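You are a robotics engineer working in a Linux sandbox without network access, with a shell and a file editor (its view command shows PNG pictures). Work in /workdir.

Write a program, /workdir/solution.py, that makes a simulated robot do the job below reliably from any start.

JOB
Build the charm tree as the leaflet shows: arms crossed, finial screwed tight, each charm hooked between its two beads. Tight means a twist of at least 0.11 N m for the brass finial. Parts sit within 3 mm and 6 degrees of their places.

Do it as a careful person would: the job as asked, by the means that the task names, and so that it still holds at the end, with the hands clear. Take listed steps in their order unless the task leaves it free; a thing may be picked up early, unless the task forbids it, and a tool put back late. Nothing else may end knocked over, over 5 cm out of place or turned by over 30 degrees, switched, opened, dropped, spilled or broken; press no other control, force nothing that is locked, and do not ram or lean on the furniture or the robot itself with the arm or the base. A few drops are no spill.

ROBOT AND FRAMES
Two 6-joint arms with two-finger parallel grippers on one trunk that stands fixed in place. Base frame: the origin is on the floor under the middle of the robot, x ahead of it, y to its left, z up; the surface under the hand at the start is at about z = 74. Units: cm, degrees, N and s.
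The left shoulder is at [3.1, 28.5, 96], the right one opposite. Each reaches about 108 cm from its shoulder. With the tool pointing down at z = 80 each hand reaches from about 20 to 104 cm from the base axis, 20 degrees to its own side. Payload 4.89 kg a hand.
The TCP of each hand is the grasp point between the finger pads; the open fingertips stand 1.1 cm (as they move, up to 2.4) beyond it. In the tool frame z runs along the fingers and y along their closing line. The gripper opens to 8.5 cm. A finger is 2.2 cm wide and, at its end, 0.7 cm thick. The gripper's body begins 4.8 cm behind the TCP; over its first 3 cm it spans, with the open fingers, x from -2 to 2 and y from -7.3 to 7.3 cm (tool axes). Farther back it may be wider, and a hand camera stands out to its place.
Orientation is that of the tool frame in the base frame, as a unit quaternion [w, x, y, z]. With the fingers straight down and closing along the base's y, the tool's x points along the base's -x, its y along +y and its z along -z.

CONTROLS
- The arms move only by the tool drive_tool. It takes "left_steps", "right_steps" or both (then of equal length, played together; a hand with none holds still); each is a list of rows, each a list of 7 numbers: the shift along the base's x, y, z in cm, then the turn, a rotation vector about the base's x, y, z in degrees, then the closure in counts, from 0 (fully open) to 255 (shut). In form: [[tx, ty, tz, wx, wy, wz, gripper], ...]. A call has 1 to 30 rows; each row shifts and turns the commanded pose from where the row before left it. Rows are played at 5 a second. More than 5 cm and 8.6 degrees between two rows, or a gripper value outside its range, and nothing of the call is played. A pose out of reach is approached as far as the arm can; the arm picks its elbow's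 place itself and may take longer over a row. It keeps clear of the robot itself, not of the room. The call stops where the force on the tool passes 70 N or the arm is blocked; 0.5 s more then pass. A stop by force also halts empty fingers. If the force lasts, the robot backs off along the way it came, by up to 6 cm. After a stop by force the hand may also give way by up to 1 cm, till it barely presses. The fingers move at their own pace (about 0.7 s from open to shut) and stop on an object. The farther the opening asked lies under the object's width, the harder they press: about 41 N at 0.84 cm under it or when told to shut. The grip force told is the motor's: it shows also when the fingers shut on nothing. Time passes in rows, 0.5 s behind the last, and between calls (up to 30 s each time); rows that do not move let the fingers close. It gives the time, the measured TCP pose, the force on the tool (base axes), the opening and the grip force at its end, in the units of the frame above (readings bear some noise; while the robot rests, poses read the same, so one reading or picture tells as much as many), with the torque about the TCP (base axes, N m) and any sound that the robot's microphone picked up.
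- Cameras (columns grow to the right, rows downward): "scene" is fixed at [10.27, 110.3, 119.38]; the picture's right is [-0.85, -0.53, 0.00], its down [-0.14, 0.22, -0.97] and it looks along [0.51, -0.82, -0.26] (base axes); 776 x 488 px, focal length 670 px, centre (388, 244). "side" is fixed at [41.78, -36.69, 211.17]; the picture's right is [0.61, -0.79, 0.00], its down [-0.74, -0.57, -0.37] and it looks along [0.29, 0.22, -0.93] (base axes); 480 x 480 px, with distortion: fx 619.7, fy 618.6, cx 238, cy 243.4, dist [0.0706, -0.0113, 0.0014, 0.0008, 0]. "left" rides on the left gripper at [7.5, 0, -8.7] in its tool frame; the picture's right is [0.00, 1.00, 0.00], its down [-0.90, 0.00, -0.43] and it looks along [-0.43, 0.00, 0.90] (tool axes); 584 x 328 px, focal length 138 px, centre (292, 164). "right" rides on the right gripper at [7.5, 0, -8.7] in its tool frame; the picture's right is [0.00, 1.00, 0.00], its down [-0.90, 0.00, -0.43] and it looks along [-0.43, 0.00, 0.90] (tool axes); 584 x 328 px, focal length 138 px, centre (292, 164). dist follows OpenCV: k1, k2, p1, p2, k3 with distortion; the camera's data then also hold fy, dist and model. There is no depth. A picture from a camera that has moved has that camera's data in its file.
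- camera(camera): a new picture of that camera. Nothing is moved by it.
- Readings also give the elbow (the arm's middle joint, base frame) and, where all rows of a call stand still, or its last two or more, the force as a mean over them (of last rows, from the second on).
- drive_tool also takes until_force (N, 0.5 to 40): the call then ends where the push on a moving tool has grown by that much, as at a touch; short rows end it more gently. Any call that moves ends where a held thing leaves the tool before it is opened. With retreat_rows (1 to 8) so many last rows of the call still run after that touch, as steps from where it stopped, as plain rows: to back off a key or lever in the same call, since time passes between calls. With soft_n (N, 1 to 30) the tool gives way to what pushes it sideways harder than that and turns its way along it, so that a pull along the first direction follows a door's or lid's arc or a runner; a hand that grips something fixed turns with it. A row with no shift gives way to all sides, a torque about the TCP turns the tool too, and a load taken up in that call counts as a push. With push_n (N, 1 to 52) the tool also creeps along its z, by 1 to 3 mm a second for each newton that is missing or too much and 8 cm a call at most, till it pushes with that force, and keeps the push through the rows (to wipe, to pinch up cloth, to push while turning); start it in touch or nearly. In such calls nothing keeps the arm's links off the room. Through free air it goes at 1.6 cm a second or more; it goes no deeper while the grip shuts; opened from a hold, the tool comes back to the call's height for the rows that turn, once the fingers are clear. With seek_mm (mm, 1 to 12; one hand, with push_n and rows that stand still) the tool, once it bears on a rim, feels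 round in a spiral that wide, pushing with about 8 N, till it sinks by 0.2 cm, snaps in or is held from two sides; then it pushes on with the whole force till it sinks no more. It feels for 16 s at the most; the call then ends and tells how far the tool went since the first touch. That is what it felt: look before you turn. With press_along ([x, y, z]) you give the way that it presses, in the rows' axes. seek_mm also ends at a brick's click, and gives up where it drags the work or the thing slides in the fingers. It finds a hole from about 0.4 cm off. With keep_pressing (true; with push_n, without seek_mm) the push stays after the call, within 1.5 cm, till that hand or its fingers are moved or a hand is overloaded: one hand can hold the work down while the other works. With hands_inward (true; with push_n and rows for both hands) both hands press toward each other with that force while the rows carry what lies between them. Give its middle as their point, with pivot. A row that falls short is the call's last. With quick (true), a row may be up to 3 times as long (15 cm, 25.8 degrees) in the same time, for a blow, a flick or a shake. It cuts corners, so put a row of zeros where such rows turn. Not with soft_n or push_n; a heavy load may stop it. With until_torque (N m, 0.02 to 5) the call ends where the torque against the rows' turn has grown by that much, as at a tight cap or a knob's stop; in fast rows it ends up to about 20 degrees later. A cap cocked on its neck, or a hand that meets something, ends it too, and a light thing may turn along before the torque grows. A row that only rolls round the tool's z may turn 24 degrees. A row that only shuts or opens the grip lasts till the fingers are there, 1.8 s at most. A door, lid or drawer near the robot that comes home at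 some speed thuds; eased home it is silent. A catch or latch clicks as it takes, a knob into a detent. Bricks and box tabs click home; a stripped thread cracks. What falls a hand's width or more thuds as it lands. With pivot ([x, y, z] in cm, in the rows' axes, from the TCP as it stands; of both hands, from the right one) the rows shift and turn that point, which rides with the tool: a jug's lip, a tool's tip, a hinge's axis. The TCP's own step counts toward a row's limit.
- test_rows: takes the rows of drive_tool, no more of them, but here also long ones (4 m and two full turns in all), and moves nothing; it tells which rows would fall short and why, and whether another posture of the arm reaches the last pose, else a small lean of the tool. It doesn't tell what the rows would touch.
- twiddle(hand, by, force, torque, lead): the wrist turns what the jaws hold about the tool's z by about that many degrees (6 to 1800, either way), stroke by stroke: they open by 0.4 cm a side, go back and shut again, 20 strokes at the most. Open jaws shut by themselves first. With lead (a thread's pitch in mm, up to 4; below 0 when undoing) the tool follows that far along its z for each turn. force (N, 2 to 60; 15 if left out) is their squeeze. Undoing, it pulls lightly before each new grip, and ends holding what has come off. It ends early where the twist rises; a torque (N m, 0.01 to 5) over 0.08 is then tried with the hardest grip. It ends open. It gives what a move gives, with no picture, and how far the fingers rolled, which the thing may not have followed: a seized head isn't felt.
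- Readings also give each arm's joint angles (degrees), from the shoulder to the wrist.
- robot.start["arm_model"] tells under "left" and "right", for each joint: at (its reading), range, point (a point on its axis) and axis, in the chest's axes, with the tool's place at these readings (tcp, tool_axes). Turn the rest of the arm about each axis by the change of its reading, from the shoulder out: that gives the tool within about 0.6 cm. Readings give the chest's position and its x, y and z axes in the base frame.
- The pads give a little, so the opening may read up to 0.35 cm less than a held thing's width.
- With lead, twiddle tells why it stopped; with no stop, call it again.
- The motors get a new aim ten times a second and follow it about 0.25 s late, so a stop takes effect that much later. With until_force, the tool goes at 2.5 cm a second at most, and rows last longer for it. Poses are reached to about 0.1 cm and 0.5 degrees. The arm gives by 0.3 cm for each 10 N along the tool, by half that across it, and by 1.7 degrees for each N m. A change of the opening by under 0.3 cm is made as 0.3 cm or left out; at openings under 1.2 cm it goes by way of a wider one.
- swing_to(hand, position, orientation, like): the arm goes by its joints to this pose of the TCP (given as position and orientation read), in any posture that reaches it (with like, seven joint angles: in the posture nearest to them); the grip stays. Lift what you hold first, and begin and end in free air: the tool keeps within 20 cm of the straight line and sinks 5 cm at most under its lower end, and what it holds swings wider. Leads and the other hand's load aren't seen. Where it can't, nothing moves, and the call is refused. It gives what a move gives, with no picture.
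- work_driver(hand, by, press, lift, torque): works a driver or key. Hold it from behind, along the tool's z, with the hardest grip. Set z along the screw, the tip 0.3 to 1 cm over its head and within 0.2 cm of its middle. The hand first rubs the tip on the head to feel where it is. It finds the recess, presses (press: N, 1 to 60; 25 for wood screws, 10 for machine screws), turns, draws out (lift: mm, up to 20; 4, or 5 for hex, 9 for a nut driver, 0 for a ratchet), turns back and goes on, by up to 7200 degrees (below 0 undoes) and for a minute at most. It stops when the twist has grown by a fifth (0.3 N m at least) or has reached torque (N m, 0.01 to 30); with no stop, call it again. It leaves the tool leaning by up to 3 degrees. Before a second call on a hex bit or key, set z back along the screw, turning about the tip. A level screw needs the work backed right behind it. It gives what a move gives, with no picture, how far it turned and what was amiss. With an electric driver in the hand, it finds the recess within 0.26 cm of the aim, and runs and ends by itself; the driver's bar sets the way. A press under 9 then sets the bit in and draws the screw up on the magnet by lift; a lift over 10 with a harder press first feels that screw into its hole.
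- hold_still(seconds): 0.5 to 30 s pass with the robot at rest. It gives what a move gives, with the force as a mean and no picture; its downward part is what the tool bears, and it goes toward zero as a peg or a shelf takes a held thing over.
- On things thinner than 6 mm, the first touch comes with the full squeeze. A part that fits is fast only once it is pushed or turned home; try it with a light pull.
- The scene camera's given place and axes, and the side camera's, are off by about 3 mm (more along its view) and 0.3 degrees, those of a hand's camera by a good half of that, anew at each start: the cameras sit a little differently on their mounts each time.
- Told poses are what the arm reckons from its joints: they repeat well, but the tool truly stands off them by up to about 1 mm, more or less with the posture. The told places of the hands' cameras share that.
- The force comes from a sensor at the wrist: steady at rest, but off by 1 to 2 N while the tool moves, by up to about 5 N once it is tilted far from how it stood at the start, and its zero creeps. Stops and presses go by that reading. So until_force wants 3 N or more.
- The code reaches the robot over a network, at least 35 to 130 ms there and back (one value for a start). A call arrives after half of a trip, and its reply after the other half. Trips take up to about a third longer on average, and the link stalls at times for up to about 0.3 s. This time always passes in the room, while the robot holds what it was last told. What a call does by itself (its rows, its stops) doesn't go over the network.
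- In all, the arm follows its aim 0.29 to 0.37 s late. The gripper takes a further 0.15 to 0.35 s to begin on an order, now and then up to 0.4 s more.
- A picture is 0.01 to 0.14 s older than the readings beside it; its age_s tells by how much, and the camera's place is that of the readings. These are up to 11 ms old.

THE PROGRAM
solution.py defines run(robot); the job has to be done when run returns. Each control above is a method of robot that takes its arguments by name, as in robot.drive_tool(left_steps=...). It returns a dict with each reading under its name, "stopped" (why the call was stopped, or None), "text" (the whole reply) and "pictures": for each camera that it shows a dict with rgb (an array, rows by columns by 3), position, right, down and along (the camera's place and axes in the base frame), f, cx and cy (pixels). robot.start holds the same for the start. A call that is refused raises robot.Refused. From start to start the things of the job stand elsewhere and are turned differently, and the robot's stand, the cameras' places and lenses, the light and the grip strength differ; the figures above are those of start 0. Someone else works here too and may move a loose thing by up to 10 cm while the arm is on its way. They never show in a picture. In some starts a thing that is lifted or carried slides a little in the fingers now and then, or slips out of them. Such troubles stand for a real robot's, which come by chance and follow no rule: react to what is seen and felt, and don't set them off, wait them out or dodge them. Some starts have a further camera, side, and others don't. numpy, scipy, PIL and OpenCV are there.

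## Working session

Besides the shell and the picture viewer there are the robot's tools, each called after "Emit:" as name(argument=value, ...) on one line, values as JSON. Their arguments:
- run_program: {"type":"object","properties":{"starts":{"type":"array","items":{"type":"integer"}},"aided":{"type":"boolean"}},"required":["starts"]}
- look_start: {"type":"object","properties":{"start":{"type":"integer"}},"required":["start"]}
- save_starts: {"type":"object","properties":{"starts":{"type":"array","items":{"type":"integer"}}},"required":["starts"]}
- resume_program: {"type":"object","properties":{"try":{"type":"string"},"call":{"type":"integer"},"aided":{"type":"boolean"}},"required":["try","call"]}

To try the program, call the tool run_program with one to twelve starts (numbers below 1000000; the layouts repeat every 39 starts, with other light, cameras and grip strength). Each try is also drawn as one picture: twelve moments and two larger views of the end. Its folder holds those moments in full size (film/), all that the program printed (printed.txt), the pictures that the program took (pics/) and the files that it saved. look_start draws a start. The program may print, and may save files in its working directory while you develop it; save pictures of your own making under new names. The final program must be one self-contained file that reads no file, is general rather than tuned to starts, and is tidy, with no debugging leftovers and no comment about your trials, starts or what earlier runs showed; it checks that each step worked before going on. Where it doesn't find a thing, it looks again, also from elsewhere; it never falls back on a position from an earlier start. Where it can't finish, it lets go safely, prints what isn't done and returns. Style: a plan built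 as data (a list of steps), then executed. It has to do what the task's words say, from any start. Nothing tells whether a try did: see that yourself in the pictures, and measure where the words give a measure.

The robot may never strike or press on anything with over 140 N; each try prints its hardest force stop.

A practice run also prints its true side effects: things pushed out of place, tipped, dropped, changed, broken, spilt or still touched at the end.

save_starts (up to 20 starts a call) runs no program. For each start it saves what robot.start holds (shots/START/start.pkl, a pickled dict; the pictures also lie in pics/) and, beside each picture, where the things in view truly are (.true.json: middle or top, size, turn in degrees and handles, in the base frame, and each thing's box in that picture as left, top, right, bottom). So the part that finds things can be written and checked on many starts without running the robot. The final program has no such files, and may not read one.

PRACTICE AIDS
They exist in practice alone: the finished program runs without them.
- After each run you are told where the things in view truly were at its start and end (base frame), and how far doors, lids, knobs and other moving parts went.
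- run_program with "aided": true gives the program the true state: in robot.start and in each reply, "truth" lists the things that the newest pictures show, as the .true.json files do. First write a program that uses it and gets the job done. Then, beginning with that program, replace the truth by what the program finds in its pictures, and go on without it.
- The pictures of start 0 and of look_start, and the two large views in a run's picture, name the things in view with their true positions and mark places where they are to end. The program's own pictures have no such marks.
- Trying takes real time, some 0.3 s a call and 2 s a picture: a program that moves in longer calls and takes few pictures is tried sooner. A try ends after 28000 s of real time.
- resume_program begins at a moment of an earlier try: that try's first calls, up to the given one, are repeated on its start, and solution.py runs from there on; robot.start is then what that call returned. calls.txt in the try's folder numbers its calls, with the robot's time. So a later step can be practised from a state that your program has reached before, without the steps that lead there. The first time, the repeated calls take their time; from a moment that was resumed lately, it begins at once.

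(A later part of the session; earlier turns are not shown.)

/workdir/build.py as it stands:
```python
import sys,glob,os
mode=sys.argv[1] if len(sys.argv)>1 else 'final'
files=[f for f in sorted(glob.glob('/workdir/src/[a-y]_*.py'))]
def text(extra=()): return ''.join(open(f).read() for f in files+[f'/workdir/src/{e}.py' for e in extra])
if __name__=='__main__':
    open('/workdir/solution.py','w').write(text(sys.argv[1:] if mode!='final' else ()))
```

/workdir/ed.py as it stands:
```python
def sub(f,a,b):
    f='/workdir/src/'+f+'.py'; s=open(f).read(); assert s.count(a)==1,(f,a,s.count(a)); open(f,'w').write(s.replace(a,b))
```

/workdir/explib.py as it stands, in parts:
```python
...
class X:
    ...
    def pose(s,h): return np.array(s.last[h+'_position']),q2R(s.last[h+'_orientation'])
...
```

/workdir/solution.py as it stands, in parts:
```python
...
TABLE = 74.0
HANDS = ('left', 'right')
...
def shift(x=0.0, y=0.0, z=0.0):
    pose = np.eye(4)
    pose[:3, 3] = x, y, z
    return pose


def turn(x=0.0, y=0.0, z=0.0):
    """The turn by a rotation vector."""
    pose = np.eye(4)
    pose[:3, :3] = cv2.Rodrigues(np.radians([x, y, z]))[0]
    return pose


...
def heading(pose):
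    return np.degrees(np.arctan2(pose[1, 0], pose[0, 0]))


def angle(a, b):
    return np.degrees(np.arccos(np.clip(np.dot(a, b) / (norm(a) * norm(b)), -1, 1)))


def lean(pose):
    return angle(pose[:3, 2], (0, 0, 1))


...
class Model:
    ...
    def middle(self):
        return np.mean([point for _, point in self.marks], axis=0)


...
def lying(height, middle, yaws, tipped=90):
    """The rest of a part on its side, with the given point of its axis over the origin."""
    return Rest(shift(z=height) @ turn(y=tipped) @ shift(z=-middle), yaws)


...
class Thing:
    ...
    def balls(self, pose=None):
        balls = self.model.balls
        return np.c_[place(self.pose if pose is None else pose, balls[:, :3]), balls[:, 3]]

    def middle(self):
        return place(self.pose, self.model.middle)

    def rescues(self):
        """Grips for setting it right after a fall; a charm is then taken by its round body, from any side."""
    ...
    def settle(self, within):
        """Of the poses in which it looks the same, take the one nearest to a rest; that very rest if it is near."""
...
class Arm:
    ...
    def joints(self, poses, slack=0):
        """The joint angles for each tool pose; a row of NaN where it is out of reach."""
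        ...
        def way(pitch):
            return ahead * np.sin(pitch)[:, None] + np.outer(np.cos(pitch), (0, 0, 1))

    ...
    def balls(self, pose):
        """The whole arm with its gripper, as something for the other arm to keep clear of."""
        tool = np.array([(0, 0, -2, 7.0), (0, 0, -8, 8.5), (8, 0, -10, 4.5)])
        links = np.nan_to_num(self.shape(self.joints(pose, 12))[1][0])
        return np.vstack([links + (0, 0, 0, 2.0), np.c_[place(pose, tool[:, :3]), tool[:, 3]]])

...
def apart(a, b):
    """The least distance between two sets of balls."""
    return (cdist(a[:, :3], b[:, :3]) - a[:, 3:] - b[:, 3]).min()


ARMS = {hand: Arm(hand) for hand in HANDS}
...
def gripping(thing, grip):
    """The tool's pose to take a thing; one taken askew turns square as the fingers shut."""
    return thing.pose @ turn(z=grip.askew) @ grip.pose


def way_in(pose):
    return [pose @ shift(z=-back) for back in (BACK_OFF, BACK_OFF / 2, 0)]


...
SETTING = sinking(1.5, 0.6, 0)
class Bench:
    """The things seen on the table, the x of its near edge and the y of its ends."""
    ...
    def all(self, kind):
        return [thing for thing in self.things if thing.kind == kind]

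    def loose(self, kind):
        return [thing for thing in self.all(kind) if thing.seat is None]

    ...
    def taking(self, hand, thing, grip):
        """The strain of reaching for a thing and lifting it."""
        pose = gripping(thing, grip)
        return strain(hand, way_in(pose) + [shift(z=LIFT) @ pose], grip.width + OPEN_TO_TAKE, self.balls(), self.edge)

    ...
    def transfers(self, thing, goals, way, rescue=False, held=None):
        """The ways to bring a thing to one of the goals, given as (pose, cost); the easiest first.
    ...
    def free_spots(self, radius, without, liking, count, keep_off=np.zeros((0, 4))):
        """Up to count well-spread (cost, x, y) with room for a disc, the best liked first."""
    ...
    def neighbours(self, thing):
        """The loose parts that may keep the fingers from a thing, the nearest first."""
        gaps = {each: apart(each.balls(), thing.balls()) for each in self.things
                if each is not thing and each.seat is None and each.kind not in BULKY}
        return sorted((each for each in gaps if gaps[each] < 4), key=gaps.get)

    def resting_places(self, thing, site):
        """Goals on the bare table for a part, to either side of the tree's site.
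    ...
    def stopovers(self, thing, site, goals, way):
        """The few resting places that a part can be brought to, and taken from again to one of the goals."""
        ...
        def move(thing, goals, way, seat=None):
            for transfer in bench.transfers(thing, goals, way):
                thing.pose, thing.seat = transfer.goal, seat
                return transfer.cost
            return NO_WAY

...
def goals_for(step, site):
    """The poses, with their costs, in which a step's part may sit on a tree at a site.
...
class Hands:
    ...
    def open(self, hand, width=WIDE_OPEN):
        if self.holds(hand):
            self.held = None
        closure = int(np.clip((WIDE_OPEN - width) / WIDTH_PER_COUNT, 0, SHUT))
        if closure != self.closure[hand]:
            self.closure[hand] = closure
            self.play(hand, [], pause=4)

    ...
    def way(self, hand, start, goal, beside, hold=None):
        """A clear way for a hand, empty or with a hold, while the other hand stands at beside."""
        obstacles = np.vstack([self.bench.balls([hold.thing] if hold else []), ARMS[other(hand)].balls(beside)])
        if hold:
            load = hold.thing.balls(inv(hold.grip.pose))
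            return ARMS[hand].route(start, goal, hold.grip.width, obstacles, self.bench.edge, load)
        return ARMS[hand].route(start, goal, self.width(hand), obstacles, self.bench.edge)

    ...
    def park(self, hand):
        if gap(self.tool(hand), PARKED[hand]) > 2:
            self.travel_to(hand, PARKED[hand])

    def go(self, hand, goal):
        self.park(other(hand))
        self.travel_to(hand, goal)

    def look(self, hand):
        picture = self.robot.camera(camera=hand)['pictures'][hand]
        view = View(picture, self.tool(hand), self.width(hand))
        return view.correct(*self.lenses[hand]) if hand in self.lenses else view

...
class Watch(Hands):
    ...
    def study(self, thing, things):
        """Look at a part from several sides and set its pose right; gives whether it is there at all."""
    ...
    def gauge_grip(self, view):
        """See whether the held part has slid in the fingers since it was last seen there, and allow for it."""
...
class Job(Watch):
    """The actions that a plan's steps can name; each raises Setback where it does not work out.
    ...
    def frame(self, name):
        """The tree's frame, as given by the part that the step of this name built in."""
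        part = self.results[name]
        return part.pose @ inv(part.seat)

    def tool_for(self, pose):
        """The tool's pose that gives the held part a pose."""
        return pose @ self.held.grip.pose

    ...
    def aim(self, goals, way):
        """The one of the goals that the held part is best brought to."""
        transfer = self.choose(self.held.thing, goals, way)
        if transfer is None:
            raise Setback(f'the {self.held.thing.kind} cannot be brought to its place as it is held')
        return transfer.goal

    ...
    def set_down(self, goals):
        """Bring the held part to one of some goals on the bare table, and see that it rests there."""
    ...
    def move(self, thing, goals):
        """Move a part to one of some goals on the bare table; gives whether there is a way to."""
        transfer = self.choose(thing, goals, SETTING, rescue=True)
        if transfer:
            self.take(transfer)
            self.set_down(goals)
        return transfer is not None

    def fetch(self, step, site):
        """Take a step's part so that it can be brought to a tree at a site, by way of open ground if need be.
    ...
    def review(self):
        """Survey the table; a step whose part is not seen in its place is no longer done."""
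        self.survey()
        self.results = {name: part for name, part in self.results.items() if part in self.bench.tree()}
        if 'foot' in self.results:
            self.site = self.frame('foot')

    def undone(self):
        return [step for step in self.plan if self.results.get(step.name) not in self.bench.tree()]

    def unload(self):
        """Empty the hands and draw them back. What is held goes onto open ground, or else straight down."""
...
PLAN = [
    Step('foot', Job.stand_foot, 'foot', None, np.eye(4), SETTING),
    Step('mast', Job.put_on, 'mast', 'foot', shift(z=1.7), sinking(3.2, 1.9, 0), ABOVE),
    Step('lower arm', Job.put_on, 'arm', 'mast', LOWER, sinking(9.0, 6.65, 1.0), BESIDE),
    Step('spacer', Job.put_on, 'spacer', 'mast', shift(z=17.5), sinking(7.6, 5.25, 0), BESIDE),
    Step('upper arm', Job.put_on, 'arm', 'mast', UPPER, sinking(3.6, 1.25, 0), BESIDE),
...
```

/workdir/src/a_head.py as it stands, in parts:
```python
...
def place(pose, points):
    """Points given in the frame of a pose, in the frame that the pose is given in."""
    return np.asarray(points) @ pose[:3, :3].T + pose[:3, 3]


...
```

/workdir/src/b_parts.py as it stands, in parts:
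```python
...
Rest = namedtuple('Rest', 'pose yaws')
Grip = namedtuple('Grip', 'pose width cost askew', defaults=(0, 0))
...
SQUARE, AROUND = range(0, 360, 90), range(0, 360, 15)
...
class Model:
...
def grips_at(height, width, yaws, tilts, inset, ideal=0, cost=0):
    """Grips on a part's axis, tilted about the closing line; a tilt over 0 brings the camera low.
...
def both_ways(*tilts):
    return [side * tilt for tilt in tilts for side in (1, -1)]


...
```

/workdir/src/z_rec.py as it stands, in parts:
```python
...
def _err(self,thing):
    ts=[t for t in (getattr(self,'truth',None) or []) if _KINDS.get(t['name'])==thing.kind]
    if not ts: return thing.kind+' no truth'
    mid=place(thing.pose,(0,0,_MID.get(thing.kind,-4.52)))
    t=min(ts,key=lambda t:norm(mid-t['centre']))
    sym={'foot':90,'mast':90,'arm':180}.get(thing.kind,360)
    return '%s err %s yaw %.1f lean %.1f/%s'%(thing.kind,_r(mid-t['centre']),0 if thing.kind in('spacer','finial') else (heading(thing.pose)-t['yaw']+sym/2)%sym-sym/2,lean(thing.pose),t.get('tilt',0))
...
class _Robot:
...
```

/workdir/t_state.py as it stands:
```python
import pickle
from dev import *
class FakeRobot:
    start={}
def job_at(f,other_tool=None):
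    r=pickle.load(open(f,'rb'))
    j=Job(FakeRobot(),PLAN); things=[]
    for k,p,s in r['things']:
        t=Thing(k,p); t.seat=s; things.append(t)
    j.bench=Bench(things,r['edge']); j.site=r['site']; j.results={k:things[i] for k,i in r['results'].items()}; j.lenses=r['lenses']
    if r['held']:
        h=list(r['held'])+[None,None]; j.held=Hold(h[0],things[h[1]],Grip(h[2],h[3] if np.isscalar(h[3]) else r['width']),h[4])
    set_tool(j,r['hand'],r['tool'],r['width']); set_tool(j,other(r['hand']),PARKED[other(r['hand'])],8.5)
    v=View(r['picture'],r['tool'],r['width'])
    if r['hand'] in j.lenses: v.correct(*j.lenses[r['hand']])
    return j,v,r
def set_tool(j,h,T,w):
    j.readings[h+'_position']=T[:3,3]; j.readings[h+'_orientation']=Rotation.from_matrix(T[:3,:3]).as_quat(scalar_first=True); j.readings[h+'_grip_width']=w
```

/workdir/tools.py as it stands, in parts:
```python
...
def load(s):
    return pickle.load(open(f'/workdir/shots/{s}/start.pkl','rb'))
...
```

```bash
cd /workdir && cat src/f_find.py
```

```text
# ---------------------------------------------------------------------------------------------------
# Finding things on the table
# ---------------------------------------------------------------------------------------------------

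CELL = 0.5
ON_TABLE = (1.0, 1.0, 0, 0, 0, 6)
AS_A_TREE = (0.4, 0.4, 0, 0.15, 0.15, 1.0)
LEAST_MATCH = {'foot': 0.35, 'mast': 0.3, 'arm': 0.22, 'spacer': 0.22, 'finial': 0.25, 'mast block': 0.4,
               'charm block': 0.4, 'yellow charm': 0.2, 'red charm': 0.13, 'green charm': 0.13, 'blue charm': 0.05}
SPINS = {'mast': [turn(z=yaw) for yaw in range(0, 90, 15)],
         'arm': [shift(z=0.7) @ turn(x=roll) @ shift(z=-0.7) for roll in range(0, 180, 20)]}


def evidence(views, clear, colour, points):
    """How much the views in which points are in the clear agree that they have a colour."""
    total, weight = 0, 0.4
    for view, mask in zip(views, clear):
        pixels, depths = view.project(points)
        seen = sample(mask, pixels) * (depths > 1)
        total, weight = total + seen * sample(view.likeness(colour), pixels), weight + seen
    return total / weight


def unexplained(view, things, colour):
    """A mask of where something else of a colour could be seen, beside the things already known."""
    shapes, shown = view.draw(things)
    taken = np.array([not shape.flat or shape.colour == colour for shape in shapes] + [False])
    return 1 - cv2.dilate(np.float32(taken[shown]), np.ones((3, 3)))


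def table_span(views):
    """The x at which the table begins, and the y of its two ends."""
    xs, ys = np.arange(40, 100, CELL), np.arange(-90, 90, CELL)
    top = evidence(views, [unexplained(view, [], 'table') for view in views], 'table', table_grid(xs, ys))
    across = np.percentile(top[:, abs(ys) < 40], 70, axis=1)
    near = np.argmax(np.cumsum(across.max() / 2 - across))
    along = np.percentile(top[near + 2:near + 30], 60, axis=0)
    return xs[near] + CELL / 2, ys[along > along.max() / 2][[0, -1]]


def guesses(kind, rest, views, bench, count=4):
    """The likeliest poses of a thing in one way of resting, by the colours at its marks."""
    marks = MODELS[kind].marks
    xs, ys = np.arange(bench.edge, bench.edge + 62, CELL), np.arange(bench.ends[0] + 3, bench.ends[1] - 3, CELL)
    clear = {colour: [unexplained(view, bench.things, colour) for view in views] for colour in dict(marks)}
    maps, scores = {}, []
    for yaw in rest.yaws:
        score = 0
        for colour, point in marks:
            x, y, z = np.round(place(turn(z=yaw) @ rest.pose, point) / CELL).astype(int)
            if (colour, z) not in maps:
                grid = table_grid(xs, ys, TABLE + z * CELL)
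                maps[colour, z] = np.pad(evidence(views, clear[colour], colour, grid), 30)
            score = score + maps[colour, z][30 + x:, 30 + y:][:len(xs), :len(ys)]
        scores.append(cv2.GaussianBlur(score / len(marks), (0, 0), 0.8))
    best, found = np.max(scores, axis=0), []
    while len(found) < count and best.max() > max(0.15, 0.5 * np.max(scores)):
        i, k = np.unravel_index(best.argmax(), best.shape)
        yaw = rest.yaws[np.argmax([score[i, k] for score in scores])]
        found.append(shift(xs[i], ys[k], TABLE) @ turn(z=yaw) @ rest.pose)
        best[max(i - 5, 0):i + 6, max(k - 5, 0):k + 6] = 0
    return found


def suspects(kind, rests, views, bench):
    """What may be a thing of a kind that the bench does not know yet, as (match, thing), the likeliest first."""
    found = []
    for rest in rests:
        for pose in guesses(kind, rest, views, bench):
            thing = Thing(kind, pose)
            fit([thing], views, bench.things, ON_TABLE, shift(*thing.middle()), reaches=(4, 2))
            found.append((match([thing], views, bench.things) or 0, thing))
    return sorted(found, key=lambda option: -option[0])


def find(kind, views, bench):
    """A thing of a kind, standing in its usual way, that the bench does not know yet; or None."""
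    found = suspects(kind, MODELS[kind].rests[:1], views, bench)
    return next((thing for agreement, thing in found if agreement > LEAST_MATCH[kind]), None)


def agrees(thing, views, things):
    """Whether the views leave it open that a thing is where it is thought to be."""
    agreement = match([thing], views, things)
    return agreement is None or agreement > LEAST_MATCH[thing.kind]


def still_built(tree, views, bench):
    """Those parts of the tree that the views show, wherever it stands now.

    Of the stacked parts, only those above the highest one that is seen can have come off.
    """
    def stand(frame):
        for thing in tree:
            thing.pose = frame @ thing.seat
        return match(tree, views, []) or 0

    foot, frame = find('foot', views, bench), tree[0].pose @ inv(tree[0].seat)
    if foot and len(tree) > 1 and gap(foot.pose, frame) > 0.8:
        frame = shift(*foot.pose[:3, 3]) @ turn(z=heading(frame))
        stand(frame @ turn(z=max(range(-45, 46, 3), key=lambda yaw: stand(frame @ turn(z=yaw)) - abs(yaw) / 1000)))
    fit(tree, views, tree, AS_A_TREE)
    charms = [thing for thing in tree if thing.kind.endswith('charm')]
    stack = sorted(set(tree) - set(charms), key=lambda thing: thing.seat[2, 3])
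    while stack and not agrees(stack[-1], views, tree):
        stack.pop()
    return stack + [thing for thing in charms if agrees(thing, views, tree)]


def skin(model):
    """For each colour of a model, points just under its surface."""
    points = {}
    for solid in model.solids:
        inward = solid.points.mean(0) - solid.points
        inward *= np.minimum(0.25 / norm(inward, axis=1, keepdims=True), 1)
        points.setdefault(solid.colour, []).extend(solid.points + inward)
    return {colour: np.random.default_rng(0).permutation(found)[:24] for colour, found in points.items()}


def likely_poses(thing, views, things, count=6):
    """Poses, any way up and near its present place, in which a thing's colours lie on those in the views.

    A crowd of random poses climbs toward agreement by ever smaller steps, and is thinned on the way.
    """
    marks, middle = skin(thing.model), thing.model.middle
    clear = {colour: [unexplained(view, things, colour) for view in views] for colour in marks}

    def scores(places, turns):
        total = 0
        for colour, points in marks.items():
            points = places[:, None] + (points - middle) @ turns.as_matrix().transpose(0, 2, 1)
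            total += np.sqrt(0.05 + (evidence(views, clear[colour], colour, points) * (points[..., 2] > TABLE)).mean(1))
        return total

    random, crowd = np.random.default_rng(0), 3000
    places = thing.middle() + random.normal(0, 1.0, (crowd, 3))
    turns, best = Rotation.random(crowd, random), np.zeros(crowd)
    turning = 1.2 / max(norm(points - middle, axis=1).max() for points in marks.values())
    for size in np.geomspace(1.0, 0.08, 90):
        tried = places + random.normal(0, 0.5 * size, places.shape)
        turned = turns * Rotation.from_rotvec(random.normal(0, size, places.shape) * (turning, turning, 0.8))
        score = scores(tried, turned)
        better = score > best
        places[better], turns[better], best[better] = tried[better], turned[better], score[better]
        order = np.argsort(-best)[:max(len(best) * 19 // 20, 200)]
        places, turns, best = places[order], turns[order], best[order]
    poses = []
    for where, rotation in zip(places, turns.as_matrix()):
        pose = shift(*where)
        pose[:3, :3] = rotation
        if len(poses) < count and all(thing.unlikeness(pose @ shift(*-middle), known) > 0.5 for known in poses):
            poses.append(pose @ shift(*-middle))
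    return poses


def find_any_way_up(thing, views, things):
    """Give a thing the pose that agrees best with close views of it; gives how well that is.

    A long part's turn about its own axis shows little, so several such turns are tried at the end.
    """
    def best_of(poses):
        tried = []
        for thing.pose in poses:
            fit([thing], views, others, (0.5, 0.5, 0.5, 8, 8, 8), shift(*thing.middle()), reaches=(4, 3, 2, 1.5))
            tried.append((match([thing], views, others) or 0, thing.pose))
        agreement, thing.pose = max(tried, key=lambda option: option[0])
        return agreement

    others = [each for each in things if each is not thing]
    best_of([thing.pose] + likely_poses(thing, views, others))
    return best_of([thing.pose @ spin for spin in SPINS.get(thing.kind, [np.eye(4)])])


def square_up(foot, views):
    """Turn the foot's pose so that its socket's rim and hole lie where the shading changes."""
    def contrast(pose):
        total = 0
        for view, yaw, (half, across) in product(views, range(0, 360, 90), ((2.0, 0.35), (0.73, 0.3))):
            pairs = [[(half + side * across, y, 3.6) for y in np.linspace(-0.8, 0.8, 9) * half] for side in (-1, 1)]
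            inner, outer = sample(view.rgb, view.project(place(pose @ turn(z=yaw), pairs))[0])[..., 1]
            total += np.sqrt(abs(inner - outer) + 0.01).sum()
        return total

    foot.pose = max((foot.pose @ turn(z=yaw) for yaw in range(-44, 46, 2)), key=contrast)


def hook_showing(charms, views, things):
    """How well the hooks of some charms lie on what looks like gold."""
    total = 0
    for view in views:
        shapes, shown = view.draw(view.near(charms, things))
        hooks = np.array([shape.thing in charms and shape.colour == 'gold' for shape in shapes] + [False])
        total += (view.likeness('gold')[hooks[shown]] - 0.3).sum()
    return total


def face_hooks(charms, yaws, views, things):
    """Give standing charms the one heading, of those offered, in which their hooks show best."""
    def face(yaw):
        for charm in charms:
            charm.pose = shift(*charm.pose[:3, 3]) @ turn(z=yaw)
        return hook_showing(charms, views, things)

    face(max(yaws, key=face))


def take_stock(views, bench):
    """Find, in views of the whole table, every thing that the bench does not know yet."""
    new = []
    for kind in bench.missing():
        thing = find(kind, views, bench)
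        if thing:
            bench.things.append(thing)
            new.append(thing)
    for mast, block in product(bench.loose('mast'), bench.all('mast block')):
        if gap(mast.pose, block.pose) < 2:
            mast.pose = shift(*mast.pose[:3, 3]) @ turn(z=heading(block.pose))
    charms = [thing for thing in new if thing.kind.endswith('charm')]
    if charms:
        yaws = [heading(block.pose) + yaw for block in bench.all('charm block') for yaw in range(0, 360, 90)]
        face_hooks(charms, yaws or range(0, 360, 15), views, bench.things)
    for thing in new:
        fit([thing], views, bench.things, (0.5, 0.5, 0, 0, 0, 0.5), reaches=(2, 1.5))
        if thing.kind == 'foot':
            square_up(thing, views)
```

```bash
cd /workdir && for d in runs/0{13,15,18,19,20,21,22,23,24,25,26,27}_start*[0-9]; do [ -f $d/printed.txt ] && { n=$(wc -l < $d/printed.txt); [ $n -gt 1 ] && echo "$(basename $d): $(cut -c1-90 $d/printed.txt | uniq -c | sed 's/^ *//' | tr '\n' '|')"; }; done; ls -d runs/0{13,15,18,19,20,21,22,23,24,25,26,27}_start*[0-9] 2>/dev/null | wc -l
```

```text
013_start1: 1 foot: the right hand did not arrive: stopped in row 6 (right hand): the held thing left th|1 mast: the mast does not go on|4 mast: no such part is seen within reach|1 Not done: mast, lower arm, spacer, upper arm, finial, finial tight, first yellow charm, se|
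013_start10: 5 second yellow charm: the right hand has no clear way|1 Not done: second yellow charm|
013_start12: 1 lower arm: the arm is not where it should be|1 The charm tree is built.|
013_start2: 1 foot: the foot is not where it should be|1 The charm tree is built.|
013_start5: 1 lower arm: the arm is not rightly in the fingers|1 The charm tree is built.|
018_start117: 1 upper arm: the arm has slipped out|1 The charm tree is built.|
018_start132: 1 lower arm: the arm has slipped out|1 The charm tree is built.|
018_start141: 6 mast: no mast is seen that can be brought to its place|1 Not done: mast, lower arm, spacer, upper arm, finial, finial tight, first yellow charm, se|
018_start146: 1 foot: the foot is not where it should be|1 The charm tree is built.|
018_start147: 1 foot: the foot is not where it should be|1 The charm tree is built.|
018_start149: 1 finial: the finial has slipped out|1 The charm tree is built.|
019_start141: 1 upper arm: the arm is not where it should be|1 The charm tree is built.|
019_start158: 1 upper arm: the arm is not where it should be|1 The charm tree is built.|
019_start189: 1 mast: the mast does not go on|1 upper arm: the arm has slipped out|1 The charm tree is built.|
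019_start190: 1 finial: the finial has slipped out|1 The charm tree is built.|
020_start169: 1 finial: the finial has slipped out|1 The charm tree is built.|
021_start196: 1 foot: the foot has slipped out|1 The charm tree is built.|
021_start204: 1 second blue charm: the blue charm has slipped out|1 The charm tree is built.|
021_start205: 1 finial: the finial has slipped out|1 The charm tree is built.|
021_start213: 1 second green charm: the green charm has slipped out|1 The charm tree is built.|
021_start215: 1 foot: the foot is not where it should be|1 The charm tree is built.|
021_start218: 1 upper arm: the arm is not where it should be|1 The charm tree is built.|
022_start1001: 1 finial: the finial has slipped out|1 The charm tree is built.|
022_start1005: 1 lower arm: the arm is not where it should be|1 The charm tree is built.|
022_start1015: 1 second red charm: the red charm has slipped out|1 The charm tree is built.|
022_start1022: 1 second blue charm: the blue charm has slipped out|1 The charm tree is built.|
023_start2030: 1 finial: the finial has slipped out|1 The charm tree is built.|
023_start2031: 1 finial: the finial has slipped out|1 The charm tree is built.|
023_start2034: 1 spacer: the spacer is not where it should be|1 first blue charm: the blue charm has slipped out|6 second blue charm: no blue charm is seen that can be brought to its place|1 Not done: second blue charm, inspection|
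023_start2044: 1 spacer: the spacer has slipped out|1 The charm tree is built.|
025_start3003: 1 upper arm: the arm has slipped out|1 The charm tree is built.|
025_start3005: 1 upper arm: the arm has slipped out|1 The charm tree is built.|
025_start3009: 1 lower arm: the arm has slipped out|2 first yellow charm: the yellow charm cannot be brought to its place as it is held|1 The charm tree is built.|
025_start3013: 1 lower arm: the arm is not where it should be|1 The charm tree is built.|
025_start3020: 1 lower arm: the arm has slipped out|1 The charm tree is built.|
025_start3030: 1 foot: the foot has slipped out|1 finial: the finial has slipped out|1 first yellow charm: the yellow charm cannot be brought to its place as it is held|1 first yellow charm: the yellow charm is not where it should be|1 The charm tree is built.|
025_start3035: 1 finial: the finial has slipped out|1 The charm tree is built.|
026_start4019: 1 foot: the foot is not where it should be|1 upper arm: the arm has slipped out|1 The charm tree is built.|
026_start4041: 1 lower arm: the arm has slipped out|1 The charm tree is built.|
026_start4044: 1 spacer: the spacer is not where it should be|1 The charm tree is built.|
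027_start4060: 1 upper arm: the arm is not where it should be|1 The charm tree is built.|
027_start4067: 1 spacer: the spacer has slipped out|1 The charm tree is built.|
027_start4068: 2 finial: the finial has slipped out|1 The charm tree is built.|
027_start4071: 1 finial: the finial has slipped out|1 The charm tree is built.|
027_start4073: 1 finial: the finial has slipped out|5 finial: no finial is seen that can be brought to its place|1 Not done: finial, finial tight, first yellow charm, second yellow charm, first red charm, |
116
```

```bash
cd /workdir && cat lib.py && cat > t_hem.py <<'E'
# can a part that lies (hemmed in or not) be brought to the tree?  usage: seed kind mode n
from t_state import *
import glob,time,sys
np.set_printoptions(precision=1,suppress=True,linewidth=200)
seed,kind,mode,N=int(sys.argv[1]),sys.argv[2],sys.argv[3],int(sys.argv[4])
rng=np.random.default_rng(seed); res={}; WHY=['']
def plan(j,step,thing,depth=0):
    goals=goals_for(step,j.frame(step.on))
    if next(j.bench.transfers(thing,goals,step.way),None): return depth
    if depth==4: WHY[0]+=' loops'; return None
    tr=next(j.bench.transfers(thing,j.bench.stopovers(thing,j.site,goals,step.way),SETTING,True),None)
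    if not tr:
        for each in j.bench.neighbours(thing):
            t2=next(j.bench.transfers(each,j.bench.resting_places(each,j.site),SETTING,True),None)
            if t2:
                each.pose=t2.goal; each.settle(np.inf); WHY[0]+=' aside '+each.kind
                return plan(j,step,thing,depth+1)
        G=[*thing.model.grips,*thing.rescues()]; goals=j.bench.resting_places(thing,j.site)
        ok=[(h,g) for h in HANDS for g in G if j.bench.taking(h,thing,g)<np.inf]
        reach=sum(not np.isnan(ARMS[h].joints(way_in(gripping(thing,g)))).any() for h in HANDS for g in G)
        bare=sum(Bench([thing],j.bench.edge).taking(h,thing,g)<np.inf for h in HANDS for g in G)
        WHY[0]+=f' depth {depth} reach {reach} bare {bare} takes {len(ok)} goals {len(goals)}'
        return None
    thing.pose=tr.goal; thing.settle(np.inf); WHY[0]+=' ->%.0f,%.0f lean %.0f'%(*thing.middle()[:2],lean(thing.pose))
    return plan(j,step,thing,depth+1)
dirs=sorted(glob.glob('runs/021_start*[0-9]')+glob.glob('runs/019_start*[0-9]'))
states=[]
for d in dirs:
    for f in sorted(glob.glob(d+'/v[0-9]*.pkl')):
        r=pickle.load(open(f,'rb'))
        if r['tag'].startswith('build_in') and r['held'] and kind in r['things'][r['held'][1]][0]:
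            states.append(f)
            if 'charm' not in kind: break
for n in range(N):
    f=states[rng.integers(len(states))]
    j,v,r=job_at(f); step=j.undone()[0]; thing=j.held.thing; j.held=None; site=j.frame('foot')
    src=next(t for t in job_at(f[:-7]+'%03d.pkl'%(int(f[-7:-4])-1))[0].bench.things if t.kind==thing.kind and t.seat is None).pose[:2,3]
    rest=thing.model.rests[-1].pose
    if kind=='finial': rest=[lying(1.1,1.7,(),128),lying(1.49,1.7,())][rng.integers(2)].pose
    others=j.bench.balls([thing])
    while 1:
        p=src+(site[:2,3]-src)*rng.random()+rng.normal(0,6,2)
        thing.pose=shift(*p,TABLE)@turn(z=rng.uniform(0,360))@rest@turn(z=rng.uniform(0,360) if thing.kind not in('mast','arm') else 0)
        if not(apart(thing.balls(),others)>.3 and thing.balls()[:,0].min()>j.bench.edge): continue
        if mode=='free': break
        d=np.cross(thing.pose[:3,2],(0,0,1)); d/=norm(d)*rng.choice((-1,1))
        for k in range(150):
            thing.pose=shift(*(0.1*d))@thing.pose
            if apart(thing.balls(),others)<0.1: break
        else: continue
        if thing.balls()[:,0].min()>j.bench.edge: break
    thing.settle(.35)
    near=min((t for t in j.bench.things if t is not thing),key=lambda t:apart(t.balls(),thing.balls()))
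    room=apart(thing.balls(),others); where=thing.middle(); ln=lean(thing.pose); hd=heading(thing.pose@turn(y=-90))
    WHY[0]=''; t0=time.time(); m=plan(j,step,thing)
    print('OK ' if m is not None else 'BAD',m,f[5:],step.name,where,'lean %.0f axis %.0f room %.1f'%(ln,hd,room),near.kind,'from tree %.1f'%norm(where[:2]-site[:2,3]),WHY[0],'%.0fs'%(time.time()-t0),flush=True)
E
nproc; export OMP_NUM_THREADS=1 OPENBLAS_NUM_THREADS=1; for s in 1 2; do timeout 500 python3 t_hem.py $s finial hem 25 > /tmp/hem_old_$s.txt 2>&1 & done; for s in 3 4; do timeout 500 python3 t_hem.py $s finial free 25 > /tmp/free_old_$s.txt 2>&1 & done; wait; for k in hem free; do echo $k; cat /tmp/${k}_old_*.txt | cut -d' ' -f1-3 | awk '{print $1,$2}' | sort | uniq -c; done; grep -h BAD /tmp/hem_old_* /tmp/free_old_* | head -50
```

```text
import glob as _g
for _f in sorted(_g.glob('/workdir/src/[a-y]_*.py')): exec(compile(open(_f).read(),_f,'exec'))
2
hem
     44 BAD None
      2 OK 0
      4 OK 1
free
      9 BAD None
     23 OK 0
     18 OK 1
BAD None 019_start190/v054.pkl finial [74.4 15.2 75.5] lean 90 axis 10 room 0.1 foot from tree 8.5  depth 0 reach 44 bare 24 takes 0 goals 384 2s
BAD None 021_start204/v042.pkl finial [75.5 12.  75.5] lean 90 axis 100 room 0.0 foot from tree 8.5  depth 0 reach 105 bare 26 takes 0 goals 384 3s
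BAD None 019_start169/v042.pkl finial [80.8 -0.7 75.5] lean 90 axis -80 room 0.1 foot from tree 8.7  depth 0 reach 86 bare 25 takes 0 goals 384 4s
BAD None 021_start220/v042.pkl finial [73.8 10.1 75.5] lean 128 axis -38 room 0.1 foot from tree 8.7  depth 0 reach 37 bare 23 takes 0 goals 384 2s
BAD None 021_start214/v042.pkl finial [71.2 21.3 75.5] lean 90 axis 155 room 0.0 foot from tree 8.5  depth 0 reach 138 bare 24 takes 0 goals 384 4s
BAD None 021_start211/v042.pkl finial [79.8  2.9 75.5] lean 128 axis -1 room 0.1 foot from tree 8.6  depth 0 reach 28 bare 18 takes 0 goals 384 1s
BAD None 019_start170/v044.pkl finial [92.  32.  75.5] lean 128 axis -10 room 0.1 mast block from tree 31.0  depth 0 reach 10 bare 6 takes 0 goals 384 2s
BAD None 019_start162/v042.pkl finial [93.4 21.5 75.5] lean 90 axis 111 room 0.0 mast block from tree 28.3  depth 0 reach 72 bare 10 takes 0 goals 384 3s
BAD None 021_start220/v042.pkl finial [104.9  29.3  75.5] lean 90 axis -142 room 0.1 mast block from tree 42.6  depth 0 reach 47 bare 3 takes 0 goals 384 2s
BAD None 019_start163/v042.pkl finial [83.4 30.5 75.5] lean 90 axis 33 room 0.1 mast block from tree 25.3  depth 0 reach 28 bare 14 takes 0 goals 384 2s
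BAD None 021_start214/v042.pkl finial [75.5 17.6 75.5] lean 90 axis 100 room 0.0 foot from tree 8.6  depth 0 reach 113 bare 22 takes 0 goals 384 4s
BAD None 021_start196/v051.pkl finial [80.7 -4.2 75.5] lean 90 axis -12 room 0.1 foot from tree 8.5  depth 0 reach 28 bare 15 takes 0 goals 384 2s
BAD None 021_start217/v042.pkl finial [72.   8.7 75.5] lean 90 axis 24 room 0.0 foot from tree 8.6  depth 0 reach 46 bare 21 takes 0 goals 384 3s
BAD None 019_start163/v042.pkl finial [67.   1.9 75.5] lean 90 axis 21 room 0.1 foot from tree 8.7  depth 0 reach 57 bare 22 takes 0 goals 384 2s
BAD None 019_start161/v042.pkl finial [75.5  4.3 75.5] lean 128 axis 71 room 0.1 foot from tree 8.7  depth 0 reach 47 bare 24 takes 0 goals 384 2s
BAD None 021_start196/v051.pkl finial [80.  -2.6 75.5] lean 128 axis -80 room 0.1 foot from tree 8.6  depth 0 reach 44 bare 22 takes 0 goals 384 3s
BAD None 021_start220/v042.pkl finial [75.   9.8 75.5] lean 90 axis 175 room 0.0 foot from tree 8.6  depth 0 reach 191 bare 20 takes 0 goals 384 6s
BAD None 021_start211/v042.pkl finial [80.9 15.5 75.5] lean 90 axis 73 room 0.1 mast block from tree 19.0  depth 0 reach 69 bare 23 takes 0 goals 384 3s
BAD None 021_start204/v042.pkl finial [97.9 27.9 75.5] lean 128 axis 38 room 0.0 mast block from tree 21.1  depth 0 reach 11 bare 6 takes 0 goals 384 2s
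BAD None 019_start162/v042.pkl finial [93.3 21.9 75.5] lean 90 axis 113 room 0.1 mast block from tree 28.4  depth 0 reach 76 bare 10 takes 0 goals 384 2s
BAD None 021_start214/v042.pkl finial [95.7 20.3 75.5] lean 90 axis -102 room 0.1 mast block from tree 28.6  depth 0 reach 24 bare 0 takes 0 goals 384 2s
BAD None 021_start217/v042.pkl finial [80.8  2.5 75.5] lean 90 axis 147 room 0.1 foot from tree 8.7  depth 0 reach 200 bare 22 takes 0 goals 384 4s
BAD None 021_start217/v042.pkl finial [96.5 28.3 75.5] lean 128 axis -158 room 0.0 mast block from tree 37.0  depth 0 reach 45 bare 7 takes 0 goals 384 2s
BAD None 021_start214/v042.pkl finial [75.6 17.8 75.5] lean 128 axis -103 room 0.1 foot from tree 8.7  depth 0 reach 74 bare 22 takes 0 goals 384 3s
BAD None 019_start158/v056.pkl finial [60.8  1.4 75.5] lean 128 axis 92 room 0.0 foot from tree 8.5  depth 0 reach 103 bare 28 takes 0 goals 384 4s
BAD None 019_start163/v042.pkl finial [76.9 12.2 75.5] lean 90 axis 160 room 0.1 foot from tree 9.1  depth 0 reach 157 bare 18 takes 0 goals 384 5s
BAD None 019_start162/v042.pkl finial [69.  17.5 75.5] lean 128 axis 170 room 0.0 foot from tree 8.6  depth 0 reach 67 bare 16 takes 0 goals 384 3s
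BAD None 019_start169/v042.pkl finial [70.   3.6 75.5] lean 90 axis -138 room 0.1 foot from tree 8.7  depth 0 reach 165 bare 28 takes 0 goals 384 4s
BAD None 021_start212/v042.pkl finial [96.3 21.2 75.5] lean 90 axis -112 room 0.0 mast block from tree 35.6  depth 0 reach 40 bare 5 takes 0 goals 384 2s
BAD None 021_start211/v042.pkl finial [82.1 13.8 75.5] lean 90 axis 121 room 0.0 mast block from tree 18.1  depth 0 reach 122 bare 12 takes 0 goals 384 3s
BAD None 021_start204/v042.pkl finial [91.8 24.9 75.5] lean 90 axis -12 room 0.0 mast block from tree 15.1  depth 0 reach 8 bare 4 takes 0 goals 384 1s
BAD None 021_start215/v050.pkl finial [86.9 17.  75.5] lean 128 axis 74 room 0.0 mast block from tree 28.6  depth 0 reach 37 bare 18 takes 0 goals 384 2s
BAD None 019_start163/v042.pkl finial [76.4 12.  75.5] lean 90 axis -64 room 0.1 foot from tree 8.6  depth 0 reach 76 bare 27 takes 0 goals 384 3s
BAD None 021_start220/v042.pkl finial [73.9 10.1 75.5] lean 128 axis -163 room 0.1 foot from tree 8.7  depth 0 reach 85 bare 18 takes 0 goals 384 3s
BAD None 019_start163/v042.pkl finial [67.9 19.1 75.5] lean 128 axis 165 room 0.1 foot from tree 8.6  depth 0 reach 69 bare 15 takes 0 goals 384 3s
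BAD None 021_start215/v050.pkl finial [91.3 10.4 75.5] lean 90 axis 140 room 0.0 mast block from tree 27.7  depth 0 reach 137 bare 10 takes 0 goals 384 4s
BAD None 021_start211/v042.pkl finial [80.6 18.5 75.5] lean 128 axis 159 room 0.1 mast block from tree 21.6  depth 0 reach 59 bare 14 takes 0 goals 384 3s
BAD None 019_start161/v042.pkl finial [88.1 15.4 75.5] lean 90 axis -30 room 0.0 mast block from tree 25.3  depth 0 reach 15 bare 9 takes 0 goals 384 2s
BAD None 019_start158/v056.pkl finial [68.8  5.4 75.5] lean 128 axis 134 room 0.1 foot from tree 8.6  depth 0 reach 73 bare 29 takes 0 goals 384 2s
BAD None 021_start214/v042.pkl finial [100.5  18.3  75.5] lean 128 axis 91 room 0.1 mast block from tree 32.9  depth 0 reach 9 bare 0 takes 0 goals 384 1s
BAD None 019_start189/v080.pkl finial [99.3 18.2 75.5] lean 128 axis -125 room 0.1 mast block from tree 34.1  depth 0 reach 14 bare 3 takes 0 goals 384 1s
BAD None 019_start169/v042.pkl finial [80.1  0.3 75.5] lean 128 axis -100 room 0.1 foot from tree 8.6  depth 0 reach 58 bare 22 takes 0 goals 384 2s
BAD None 021_start212/v042.pkl finial [75.8  3.3 75.5] lean 90 axis 124 room 0.1 foot from tree 8.6  depth 0 reach 159 bare 28 takes 0 goals 384 3s
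BAD None 021_start215/v050.pkl finial [76.6 -2.6 75.5] lean 128 axis 158 room 0.1 foot from tree 8.8  depth 0 reach 83 bare 16 takes 0 goals 384 2s
BAD None 021_start215/v050.pkl finial [86.2 15.8 75.5] lean 128 axis 34 room 0.8 mast block from tree 27.3  depth 0 reach 21 bare 12 takes 0 goals 384 2s
BAD None 019_start189/v080.pkl finial [74.3 10.8 75.5] lean 128 axis 102 room 0.3 foot from tree 8.8  depth 0 reach 53 bare 24 takes 0 goals 384 2s
BAD None 021_start215/v050.pkl finial [97.4 17.6 75.5] lean 128 axis 70 room 0.7 mast block from tree 36.8  depth 0 reach 4 bare 0 takes 0 goals 384 2s
BAD None 019_start170/v044.pkl finial [106.2  45.9  75.5] lean 128 axis 85 room 10.2 mast block from tree 50.8  depth 0 reach 0 bare 0 takes 0 goals 384 1s
BAD None 019_start189/v080.pkl finial [74.2 13.9 75.5] lean 128 axis 160 room 2.6 foot from tree 11.2  depth 0 reach 71 bare 14 takes 0 goals 384 1s
BAD None 021_start211/v042.pkl finial [78.8  8.2 75.5] lean 128 axis -176 room 2.9 foot from tree 11.6  depth 0 reach 94 bare 22 takes 0 goals 384 2s
```

```bash
cd /workdir && python3 - <<'E'
from ed import sub
sub('b_parts','''    rescues = grips_at(1.1, 2.95, (0, 180), both_ways(115, 130, 145, 160, 175), 0.7, 130, 5)
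    return Model(solids, balls, marks, [Rest(np.eye(4), (0,)), lying(1.1, 1.7, range(0, 360, 30), 128)], AROUND,
                 grips, rescues, [np.eye(4)] + [shift(z=0.55) @ turn(y=tilt) for tilt in both_ways(30)])
''','''    rescues = grips_at(1.1, 2.95, (0, 180), both_ways(115, 130, 145, 160, 175), 0.7, 130, 5)
    fallen = [lying(height, 1.7, range(0, 360, 30), tipped) for height, tipped in ((1.49, 90), (1.1, 128))]
    outline = np.vstack([solid.points for solid in solids])
    for rest, grip in product(fallen, grips_at(1.4, 0, AROUND, [0] + both_ways(20, 40, 55), 0.7, 20, 7)):
        pose = inv(rest.pose) @ shift(x=-0.3) @ grip.pose
        across = place(inv(pose), outline)[:, 1]
        rescues.append(Grip(pose @ shift(y=(across.min() + across.max()) / 2), np.ptp(across), grip.cost))
    return Model(solids, balls, marks, [Rest(np.eye(4), (0,)), *fallen], AROUND,
                 grips, rescues, [np.eye(4)] + [shift(z=0.55) @ turn(y=tilt) for tilt in both_ways(30)])
''')
E
export OMP_NUM_THREADS=1 OPENBLAS_NUM_THREADS=1; for s in 1 2; do timeout 560 python3 t_hem.py $s finial hem 25 > /tmp/hem_new_$s.txt 2>&1 & done;  wait; for k in hem; do echo $k; cat /tmp/${k}_new_*.txt | cut -d' ' -f1-3 | awk '{print $1,$2}' | sort | uniq -c; done; cat /tmp/hem_new_* | head -60
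```

```text
hem
      7 BAD None
      2 OK 0
     41 OK 1
BAD None 019_start190/v054.pkl finial [74.4 15.2 75.5] lean 90 axis 10 room 0.1 foot from tree 8.5  depth 0 reach 526 bare 246 takes 0 goals 384 4s
OK  1 021_start204/v042.pkl finial [75.5 12.  75.5] lean 90 axis 100 room 0.0 foot from tree 8.5  ->70,30 lean 90 9s
BAD None 019_start169/v042.pkl finial [80.8 -0.7 75.5] lean 90 axis -80 room 0.1 foot from tree 8.7  depth 0 reach 459 bare 234 takes 0 goals 384 4s
OK  1 021_start220/v042.pkl finial [73.8 10.1 75.5] lean 128 axis -38 room 0.1 foot from tree 8.7  ->65,22 lean 128 6s
OK  1 021_start205/v054.pkl finial [98.9 11.9 75.5] lean 90 axis -61 room 0.1 mast block from tree 27.6  ->75,22 lean 90 5s
OK  1 021_start214/v042.pkl finial [71.2 21.3 75.5] lean 90 axis 155 room 0.0 foot from tree 8.5  ->69,36 lean 90 8s
OK  1 021_start211/v042.pkl finial [79.8  2.9 75.5] lean 128 axis -1 room 0.1 foot from tree 8.6  ->65,27 lean 128 3s
OK  1 019_start162/v042.pkl finial [97.5 29.2 75.5] lean 128 axis -109 room 0.1 mast block from tree 35.7  ->69,32 lean 128 5s
OK  1 019_start170/v044.pkl finial [92.  32.  75.5] lean 128 axis -10 room 0.1 mast block from tree 31.0  ->70,30 lean 128 4s
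OK  1 019_start162/v042.pkl finial [93.4 21.5 75.5] lean 90 axis 111 room 0.0 mast block from tree 28.3  ->65,-27 lean 90 8s
OK  1 021_start220/v042.pkl finial [104.9  29.3  75.5] lean 90 axis -142 room 0.1 mast block from tree 42.6  ->69,24 lean 90 5s
OK  0 021_start213/v042.pkl finial [73.9 19.6 75.5] lean 90 axis 17 room 0.1 foot from tree 8.5  0s
OK  1 019_start163/v042.pkl finial [83.4 30.5 75.5] lean 90 axis 33 room 0.0 mast block from tree 25.3  ->69,33 lean 90 9s
OK  1 021_start214/v042.pkl finial [75.5 17.6 75.5] lean 90 axis 100 room 0.0 foot from tree 8.6  ->69,-25 lean 90 6s
BAD None 021_start196/v051.pkl finial [80.7 -4.2 75.5] lean 90 axis -12 room 0.1 foot from tree 8.5  depth 0 reach 496 bare 216 takes 0 goals 384 3s
OK  1 021_start217/v042.pkl finial [72.   8.6 75.5] lean 90 axis 24 room 0.0 foot from tree 8.5  ->65,22 lean 90 9s
OK  1 019_start163/v042.pkl finial [67.   1.9 75.5] lean 90 axis 21 room 0.0 foot from tree 8.7  ->69,-29 lean 90 7s
BAD None 019_start161/v042.pkl finial [75.5  4.3 75.5] lean 128 axis 71 room 0.1 foot from tree 8.7  depth 0 reach 432 bare 244 takes 0 goals 384 3s
OK  1 021_start196/v051.pkl finial [80.  -2.6 75.5] lean 128 axis -80 room 0.1 foot from tree 8.6  ->70,22 lean 128 4s
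OK  1 021_start220/v042.pkl finial [75.   9.8 75.5] lean 90 axis 175 room -0.0 foot from tree 8.6  ->65,23 lean 90 7s
OK  1 021_start211/v042.pkl finial [80.9 15.5 75.5] lean 90 axis 73 room 0.1 mast block from tree 19.0  ->65,22 lean 90 5s
OK  1 021_start204/v042.pkl finial [97.9 27.9 75.5] lean 128 axis 38 room 0.0 mast block from tree 21.1  ->70,30 lean 128 3s
OK  1 019_start162/v042.pkl finial [93.3 21.9 75.5] lean 90 axis 113 room 0.1 mast block from tree 28.4  ->65,-27 lean 90 6s
OK  1 021_start214/v042.pkl finial [95.7 20.3 75.5] lean 90 axis -102 room 0.1 mast block from tree 28.6  ->69,-26 lean 90 3s
BAD None 021_start217/v042.pkl finial [80.8  2.6 75.5] lean 90 axis 147 room 0.1 foot from tree 8.7  depth 0 reach 476 bare 215 takes 0 goals 384 3s
OK  1 021_start217/v042.pkl finial [96.5 28.3 75.5] lean 128 axis -158 room 0.0 mast block from tree 37.0  ->65,22 lean 128 6s
OK  1 021_start214/v042.pkl finial [75.6 17.8 75.5] lean 128 axis -103 room 0.1 foot from tree 8.7  ->65,-30 lean 128 8s
OK  1 019_start158/v056.pkl finial [60.8  1.4 75.5] lean 128 axis 92 room 0.0 foot from tree 8.5  ->68,20 lean 128 7s
OK  1 019_start163/v042.pkl finial [76.9 12.2 75.5] lean 90 axis 160 room 0.1 foot from tree 9.1  ->69,-28 lean 90 6s
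OK  1 019_start162/v042.pkl finial [69.  17.5 75.5] lean 128 axis 170 room 0.0 foot from tree 8.6  ->65,32 lean 128 6s
OK  1 019_start169/v042.pkl finial [70.   3.7 75.5] lean 90 axis -138 room 0.1 foot from tree 8.7  ->70,22 lean 90 7s
OK  1 021_start212/v042.pkl finial [96.3 21.2 75.5] lean 90 axis -112 room 0.0 mast block from tree 35.6  ->69,22 lean 90 6s
OK  1 021_start211/v042.pkl finial [82.1 13.8 75.5] lean 90 axis 121 room 0.0 mast block from tree 18.1  ->69,23 lean 90 9s
OK  1 021_start204/v042.pkl finial [91.8 24.9 75.5] lean 90 axis -12 room 0.0 mast block from tree 15.0  ->70,30 lean 90 5s
OK  0 019_start169/v042.pkl finial [ 72.1 -23.5  75.5] lean 90 axis -176 room 0.1 charm block from tree 19.0  0s
OK  1 021_start215/v050.pkl finial [86.9 17.  75.5] lean 128 axis 74 room 0.0 mast block from tree 28.6  ->68,20 lean 128 4s
OK  1 019_start163/v042.pkl finial [76.4 12.  75.5] lean 90 axis -64 room 0.1 foot from tree 8.6  ->65,-27 lean 90 6s
OK  1 021_start220/v042.pkl finial [73.9 10.1 75.5] lean 128 axis -163 room 0.1 foot from tree 8.7  ->65,22 lean 128 7s
OK  1 019_start168/v042.pkl finial [92.  11.5 75.5] lean 128 axis -100 room 0.1 mast block from tree 25.0  ->65,-30 lean 128 5s
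OK  1 019_start163/v042.pkl finial [67.9 19.1 75.5] lean 128 axis 165 room 0.1 foot from tree 8.6  ->65,33 lean 128 8s
OK  1 021_start215/v050.pkl finial [91.3 10.4 75.5] lean 90 axis 140 room 0.0 mast block from tree 27.7  ->68,19 lean 90 5s
OK  1 021_start211/v042.pkl finial [80.6 18.5 75.5] lean 128 axis 159 room 0.1 mast block from tree 21.6  ->65,22 lean 128 6s
OK  1 019_start161/v042.pkl finial [88.1 15.4 75.5] lean 90 axis -30 room 0.0 mast block from tree 25.3  ->65,22 lean 90 5s
OK  1 021_start213/v042.pkl finial [74.4 19.8 75.5] lean 128 axis -114 room 0.1 foot from tree 9.0  ->65,-24 lean 128 5s
OK  1 019_start158/v056.pkl finial [68.8  5.4 75.5] lean 128 axis 134 room 0.1 foot from tree 8.6  ->65,22 lean 128 5s
OK  1 021_start214/v042.pkl finial [100.5  18.3  75.5] lean 128 axis 91 room 0.1 mast block from tree 32.9  ->69,-30 lean 128 3s
BAD None 019_start189/v080.pkl finial [99.3 18.2 75.5] lean 128 axis -125 room 0.1 mast block from tree 34.1  depth 0 reach 136 bare 46 takes 0 goals 384 1s
OK  1 019_start169/v042.pkl finial [80.1  0.3 75.5] lean 128 axis -100 room 0.1 foot from tree 8.6  ->70,27 lean 128 5s
OK  1 021_start212/v042.pkl finial [75.8  3.3 75.5] lean 90 axis 124 room 0.1 foot from tree 8.6  ->69,22 lean 90 4s
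BAD None 021_start215/v050.pkl finial [76.6 -2.6 75.5] lean 128 axis 158 room 0.1 foot from tree 8.8  depth 0 reach 585 bare 225 takes 0 goals 384 3s
```

```bash
cd /workdir && python3 - <<'E'
from ed import sub
sub('z_rec',"lambda self,b,r,things,*a,**k:_L(self,'  choose',[t.kind for t in things],k,","lambda self,b,r,thing,*a,**k:_L(self,'  choose',thing.kind,k,")
sub('z_rec',"'%s cost %.1f lean %.0f tilt %.0f'%(r.hand,r.cost,lean(r.thing.pose),180-lean(r.grip.pose))","'%s cost %.1f lean %.0f tilt %.0f width %.2f closing %.0f to lean %.0f'%(r.hand,r.cost,lean(r.thing.pose),180-lean(r.thing.pose@r.grip.pose),r.grip.width,angle(r.grip.pose[:3,1],(0,0,1)),lean(r.goal))")
E
cat > src/z_hem.py <<'E'


# dev only: lay the finial against a bulky thing, then let the normal recovery fetch it
def run(robot):
    robot = _Robot(robot)
    job = Job(robot, PLAN); job.review()
    PLAN[0].action(job, PLAN[0])
    step = next(s for s in PLAN if s.name == 'finial')
    job.undone = lambda: [step]
    rng = np.random.default_rng(int(abs(job.site[1, 3]) * 100 + job.bench.edge))

    def retry(what, action):
        for _ in range(4):
            try:
                return action()
            except Setback as e:
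                _L(job, '!! SETBACK', what, e); print(what, e)
                job.unload(); job.review()
        raise SystemExit

    def lay(k):
        finial = job.bench.loose('finial')[0]
        rest = finial.model.rests[1 + k % 2].pose
        if lean(finial.pose) < 30:
            spots = job.bench.free_spots(5, [finial], lambda x, y: abs(x - 70) + 0.2 * abs(abs(y) - 22), 4)
            job.move(finial, [(shift(x, y, TABLE) @ turn(z=yaw) @ rest, c) for c, x, y in spots for yaw in range(0, 360, 30)])
            job.handled = finial; job.study(finial, job.bench.things)
        bulky = job.bench.all(['mast block', 'foot', 'foot', 'mast block', 'charm block'][(k + int(job.bench.edge)) % 5])[0]
        attitude = shift(*-finial.middle()[:2], 0) @ finial.pose
        for attempt in range(12):
            goals = []
            for _ in range(6):
                yaw = rng.uniform(0, 360) if bulky.kind == 'foot' else heading(bulky.pose) + 90 * rng.integers(4)
                out, along = turn(z=yaw)[:3, 0], turn(z=yaw)[:3, 1] * rng.uniform(-2, 2) * (bulky.kind != 'foot')
                spin = turn(z=yaw + 90 + 180 * rng.integers(2) + rng.uniform(-35, 35) - heading(attitude @ turn(y=-90)))
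                for far in np.arange(18, 0, -0.05):
                    goal = shift(*(far * out + along + (*bulky.pose[:2, 3], 0))) @ spin @ attitude
                    if apart(finial.balls(goal), bulky.balls()) < 0.55:
                        break
                if finial.balls(goal)[:, 0].min() > job.bench.edge + 3:
                    goals.append((goal, rng.uniform(0, 3)))
            if job.move(finial, goals):
                _L(job, '== LAID', k, bulky.kind, _r(finial.middle(), 1), 'lean %.0f' % lean(finial.pose))
                return
        _L(job, '== NOT LAID', k, bulky.kind)

    def recover():
        job.fetch(step, job.site)
        finial = job.held.thing
        goal = job.aim(goals_for(step, job.site), step.way)
        job.go(job.held.hand, job.tool_for(shift(z=-12) @ goal) if False else job.tool_for(goal @ step.way[0]))
        job.gauge_grip(job.look(job.held.hand))
        _L(job, '== FETCHED', _err(job, finial)); print('fetched', _err(job, finial))
        job.set_down(job.bench.resting_places(finial, job.site))

    with suppress(SystemExit):
        for k in range(4):
            retry('lay', lambda: lay(k))
            job.handled = job.bench.loose('finial')[0]; job.unload(); job.review()
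            retry('recover', recover)
    for hand in HANDS: job.park(hand)
E
python3 build.py z_rec z_hem && python3 -c "import ast;ast.parse(open('solution.py').read())"
```

```text
(no output)
```

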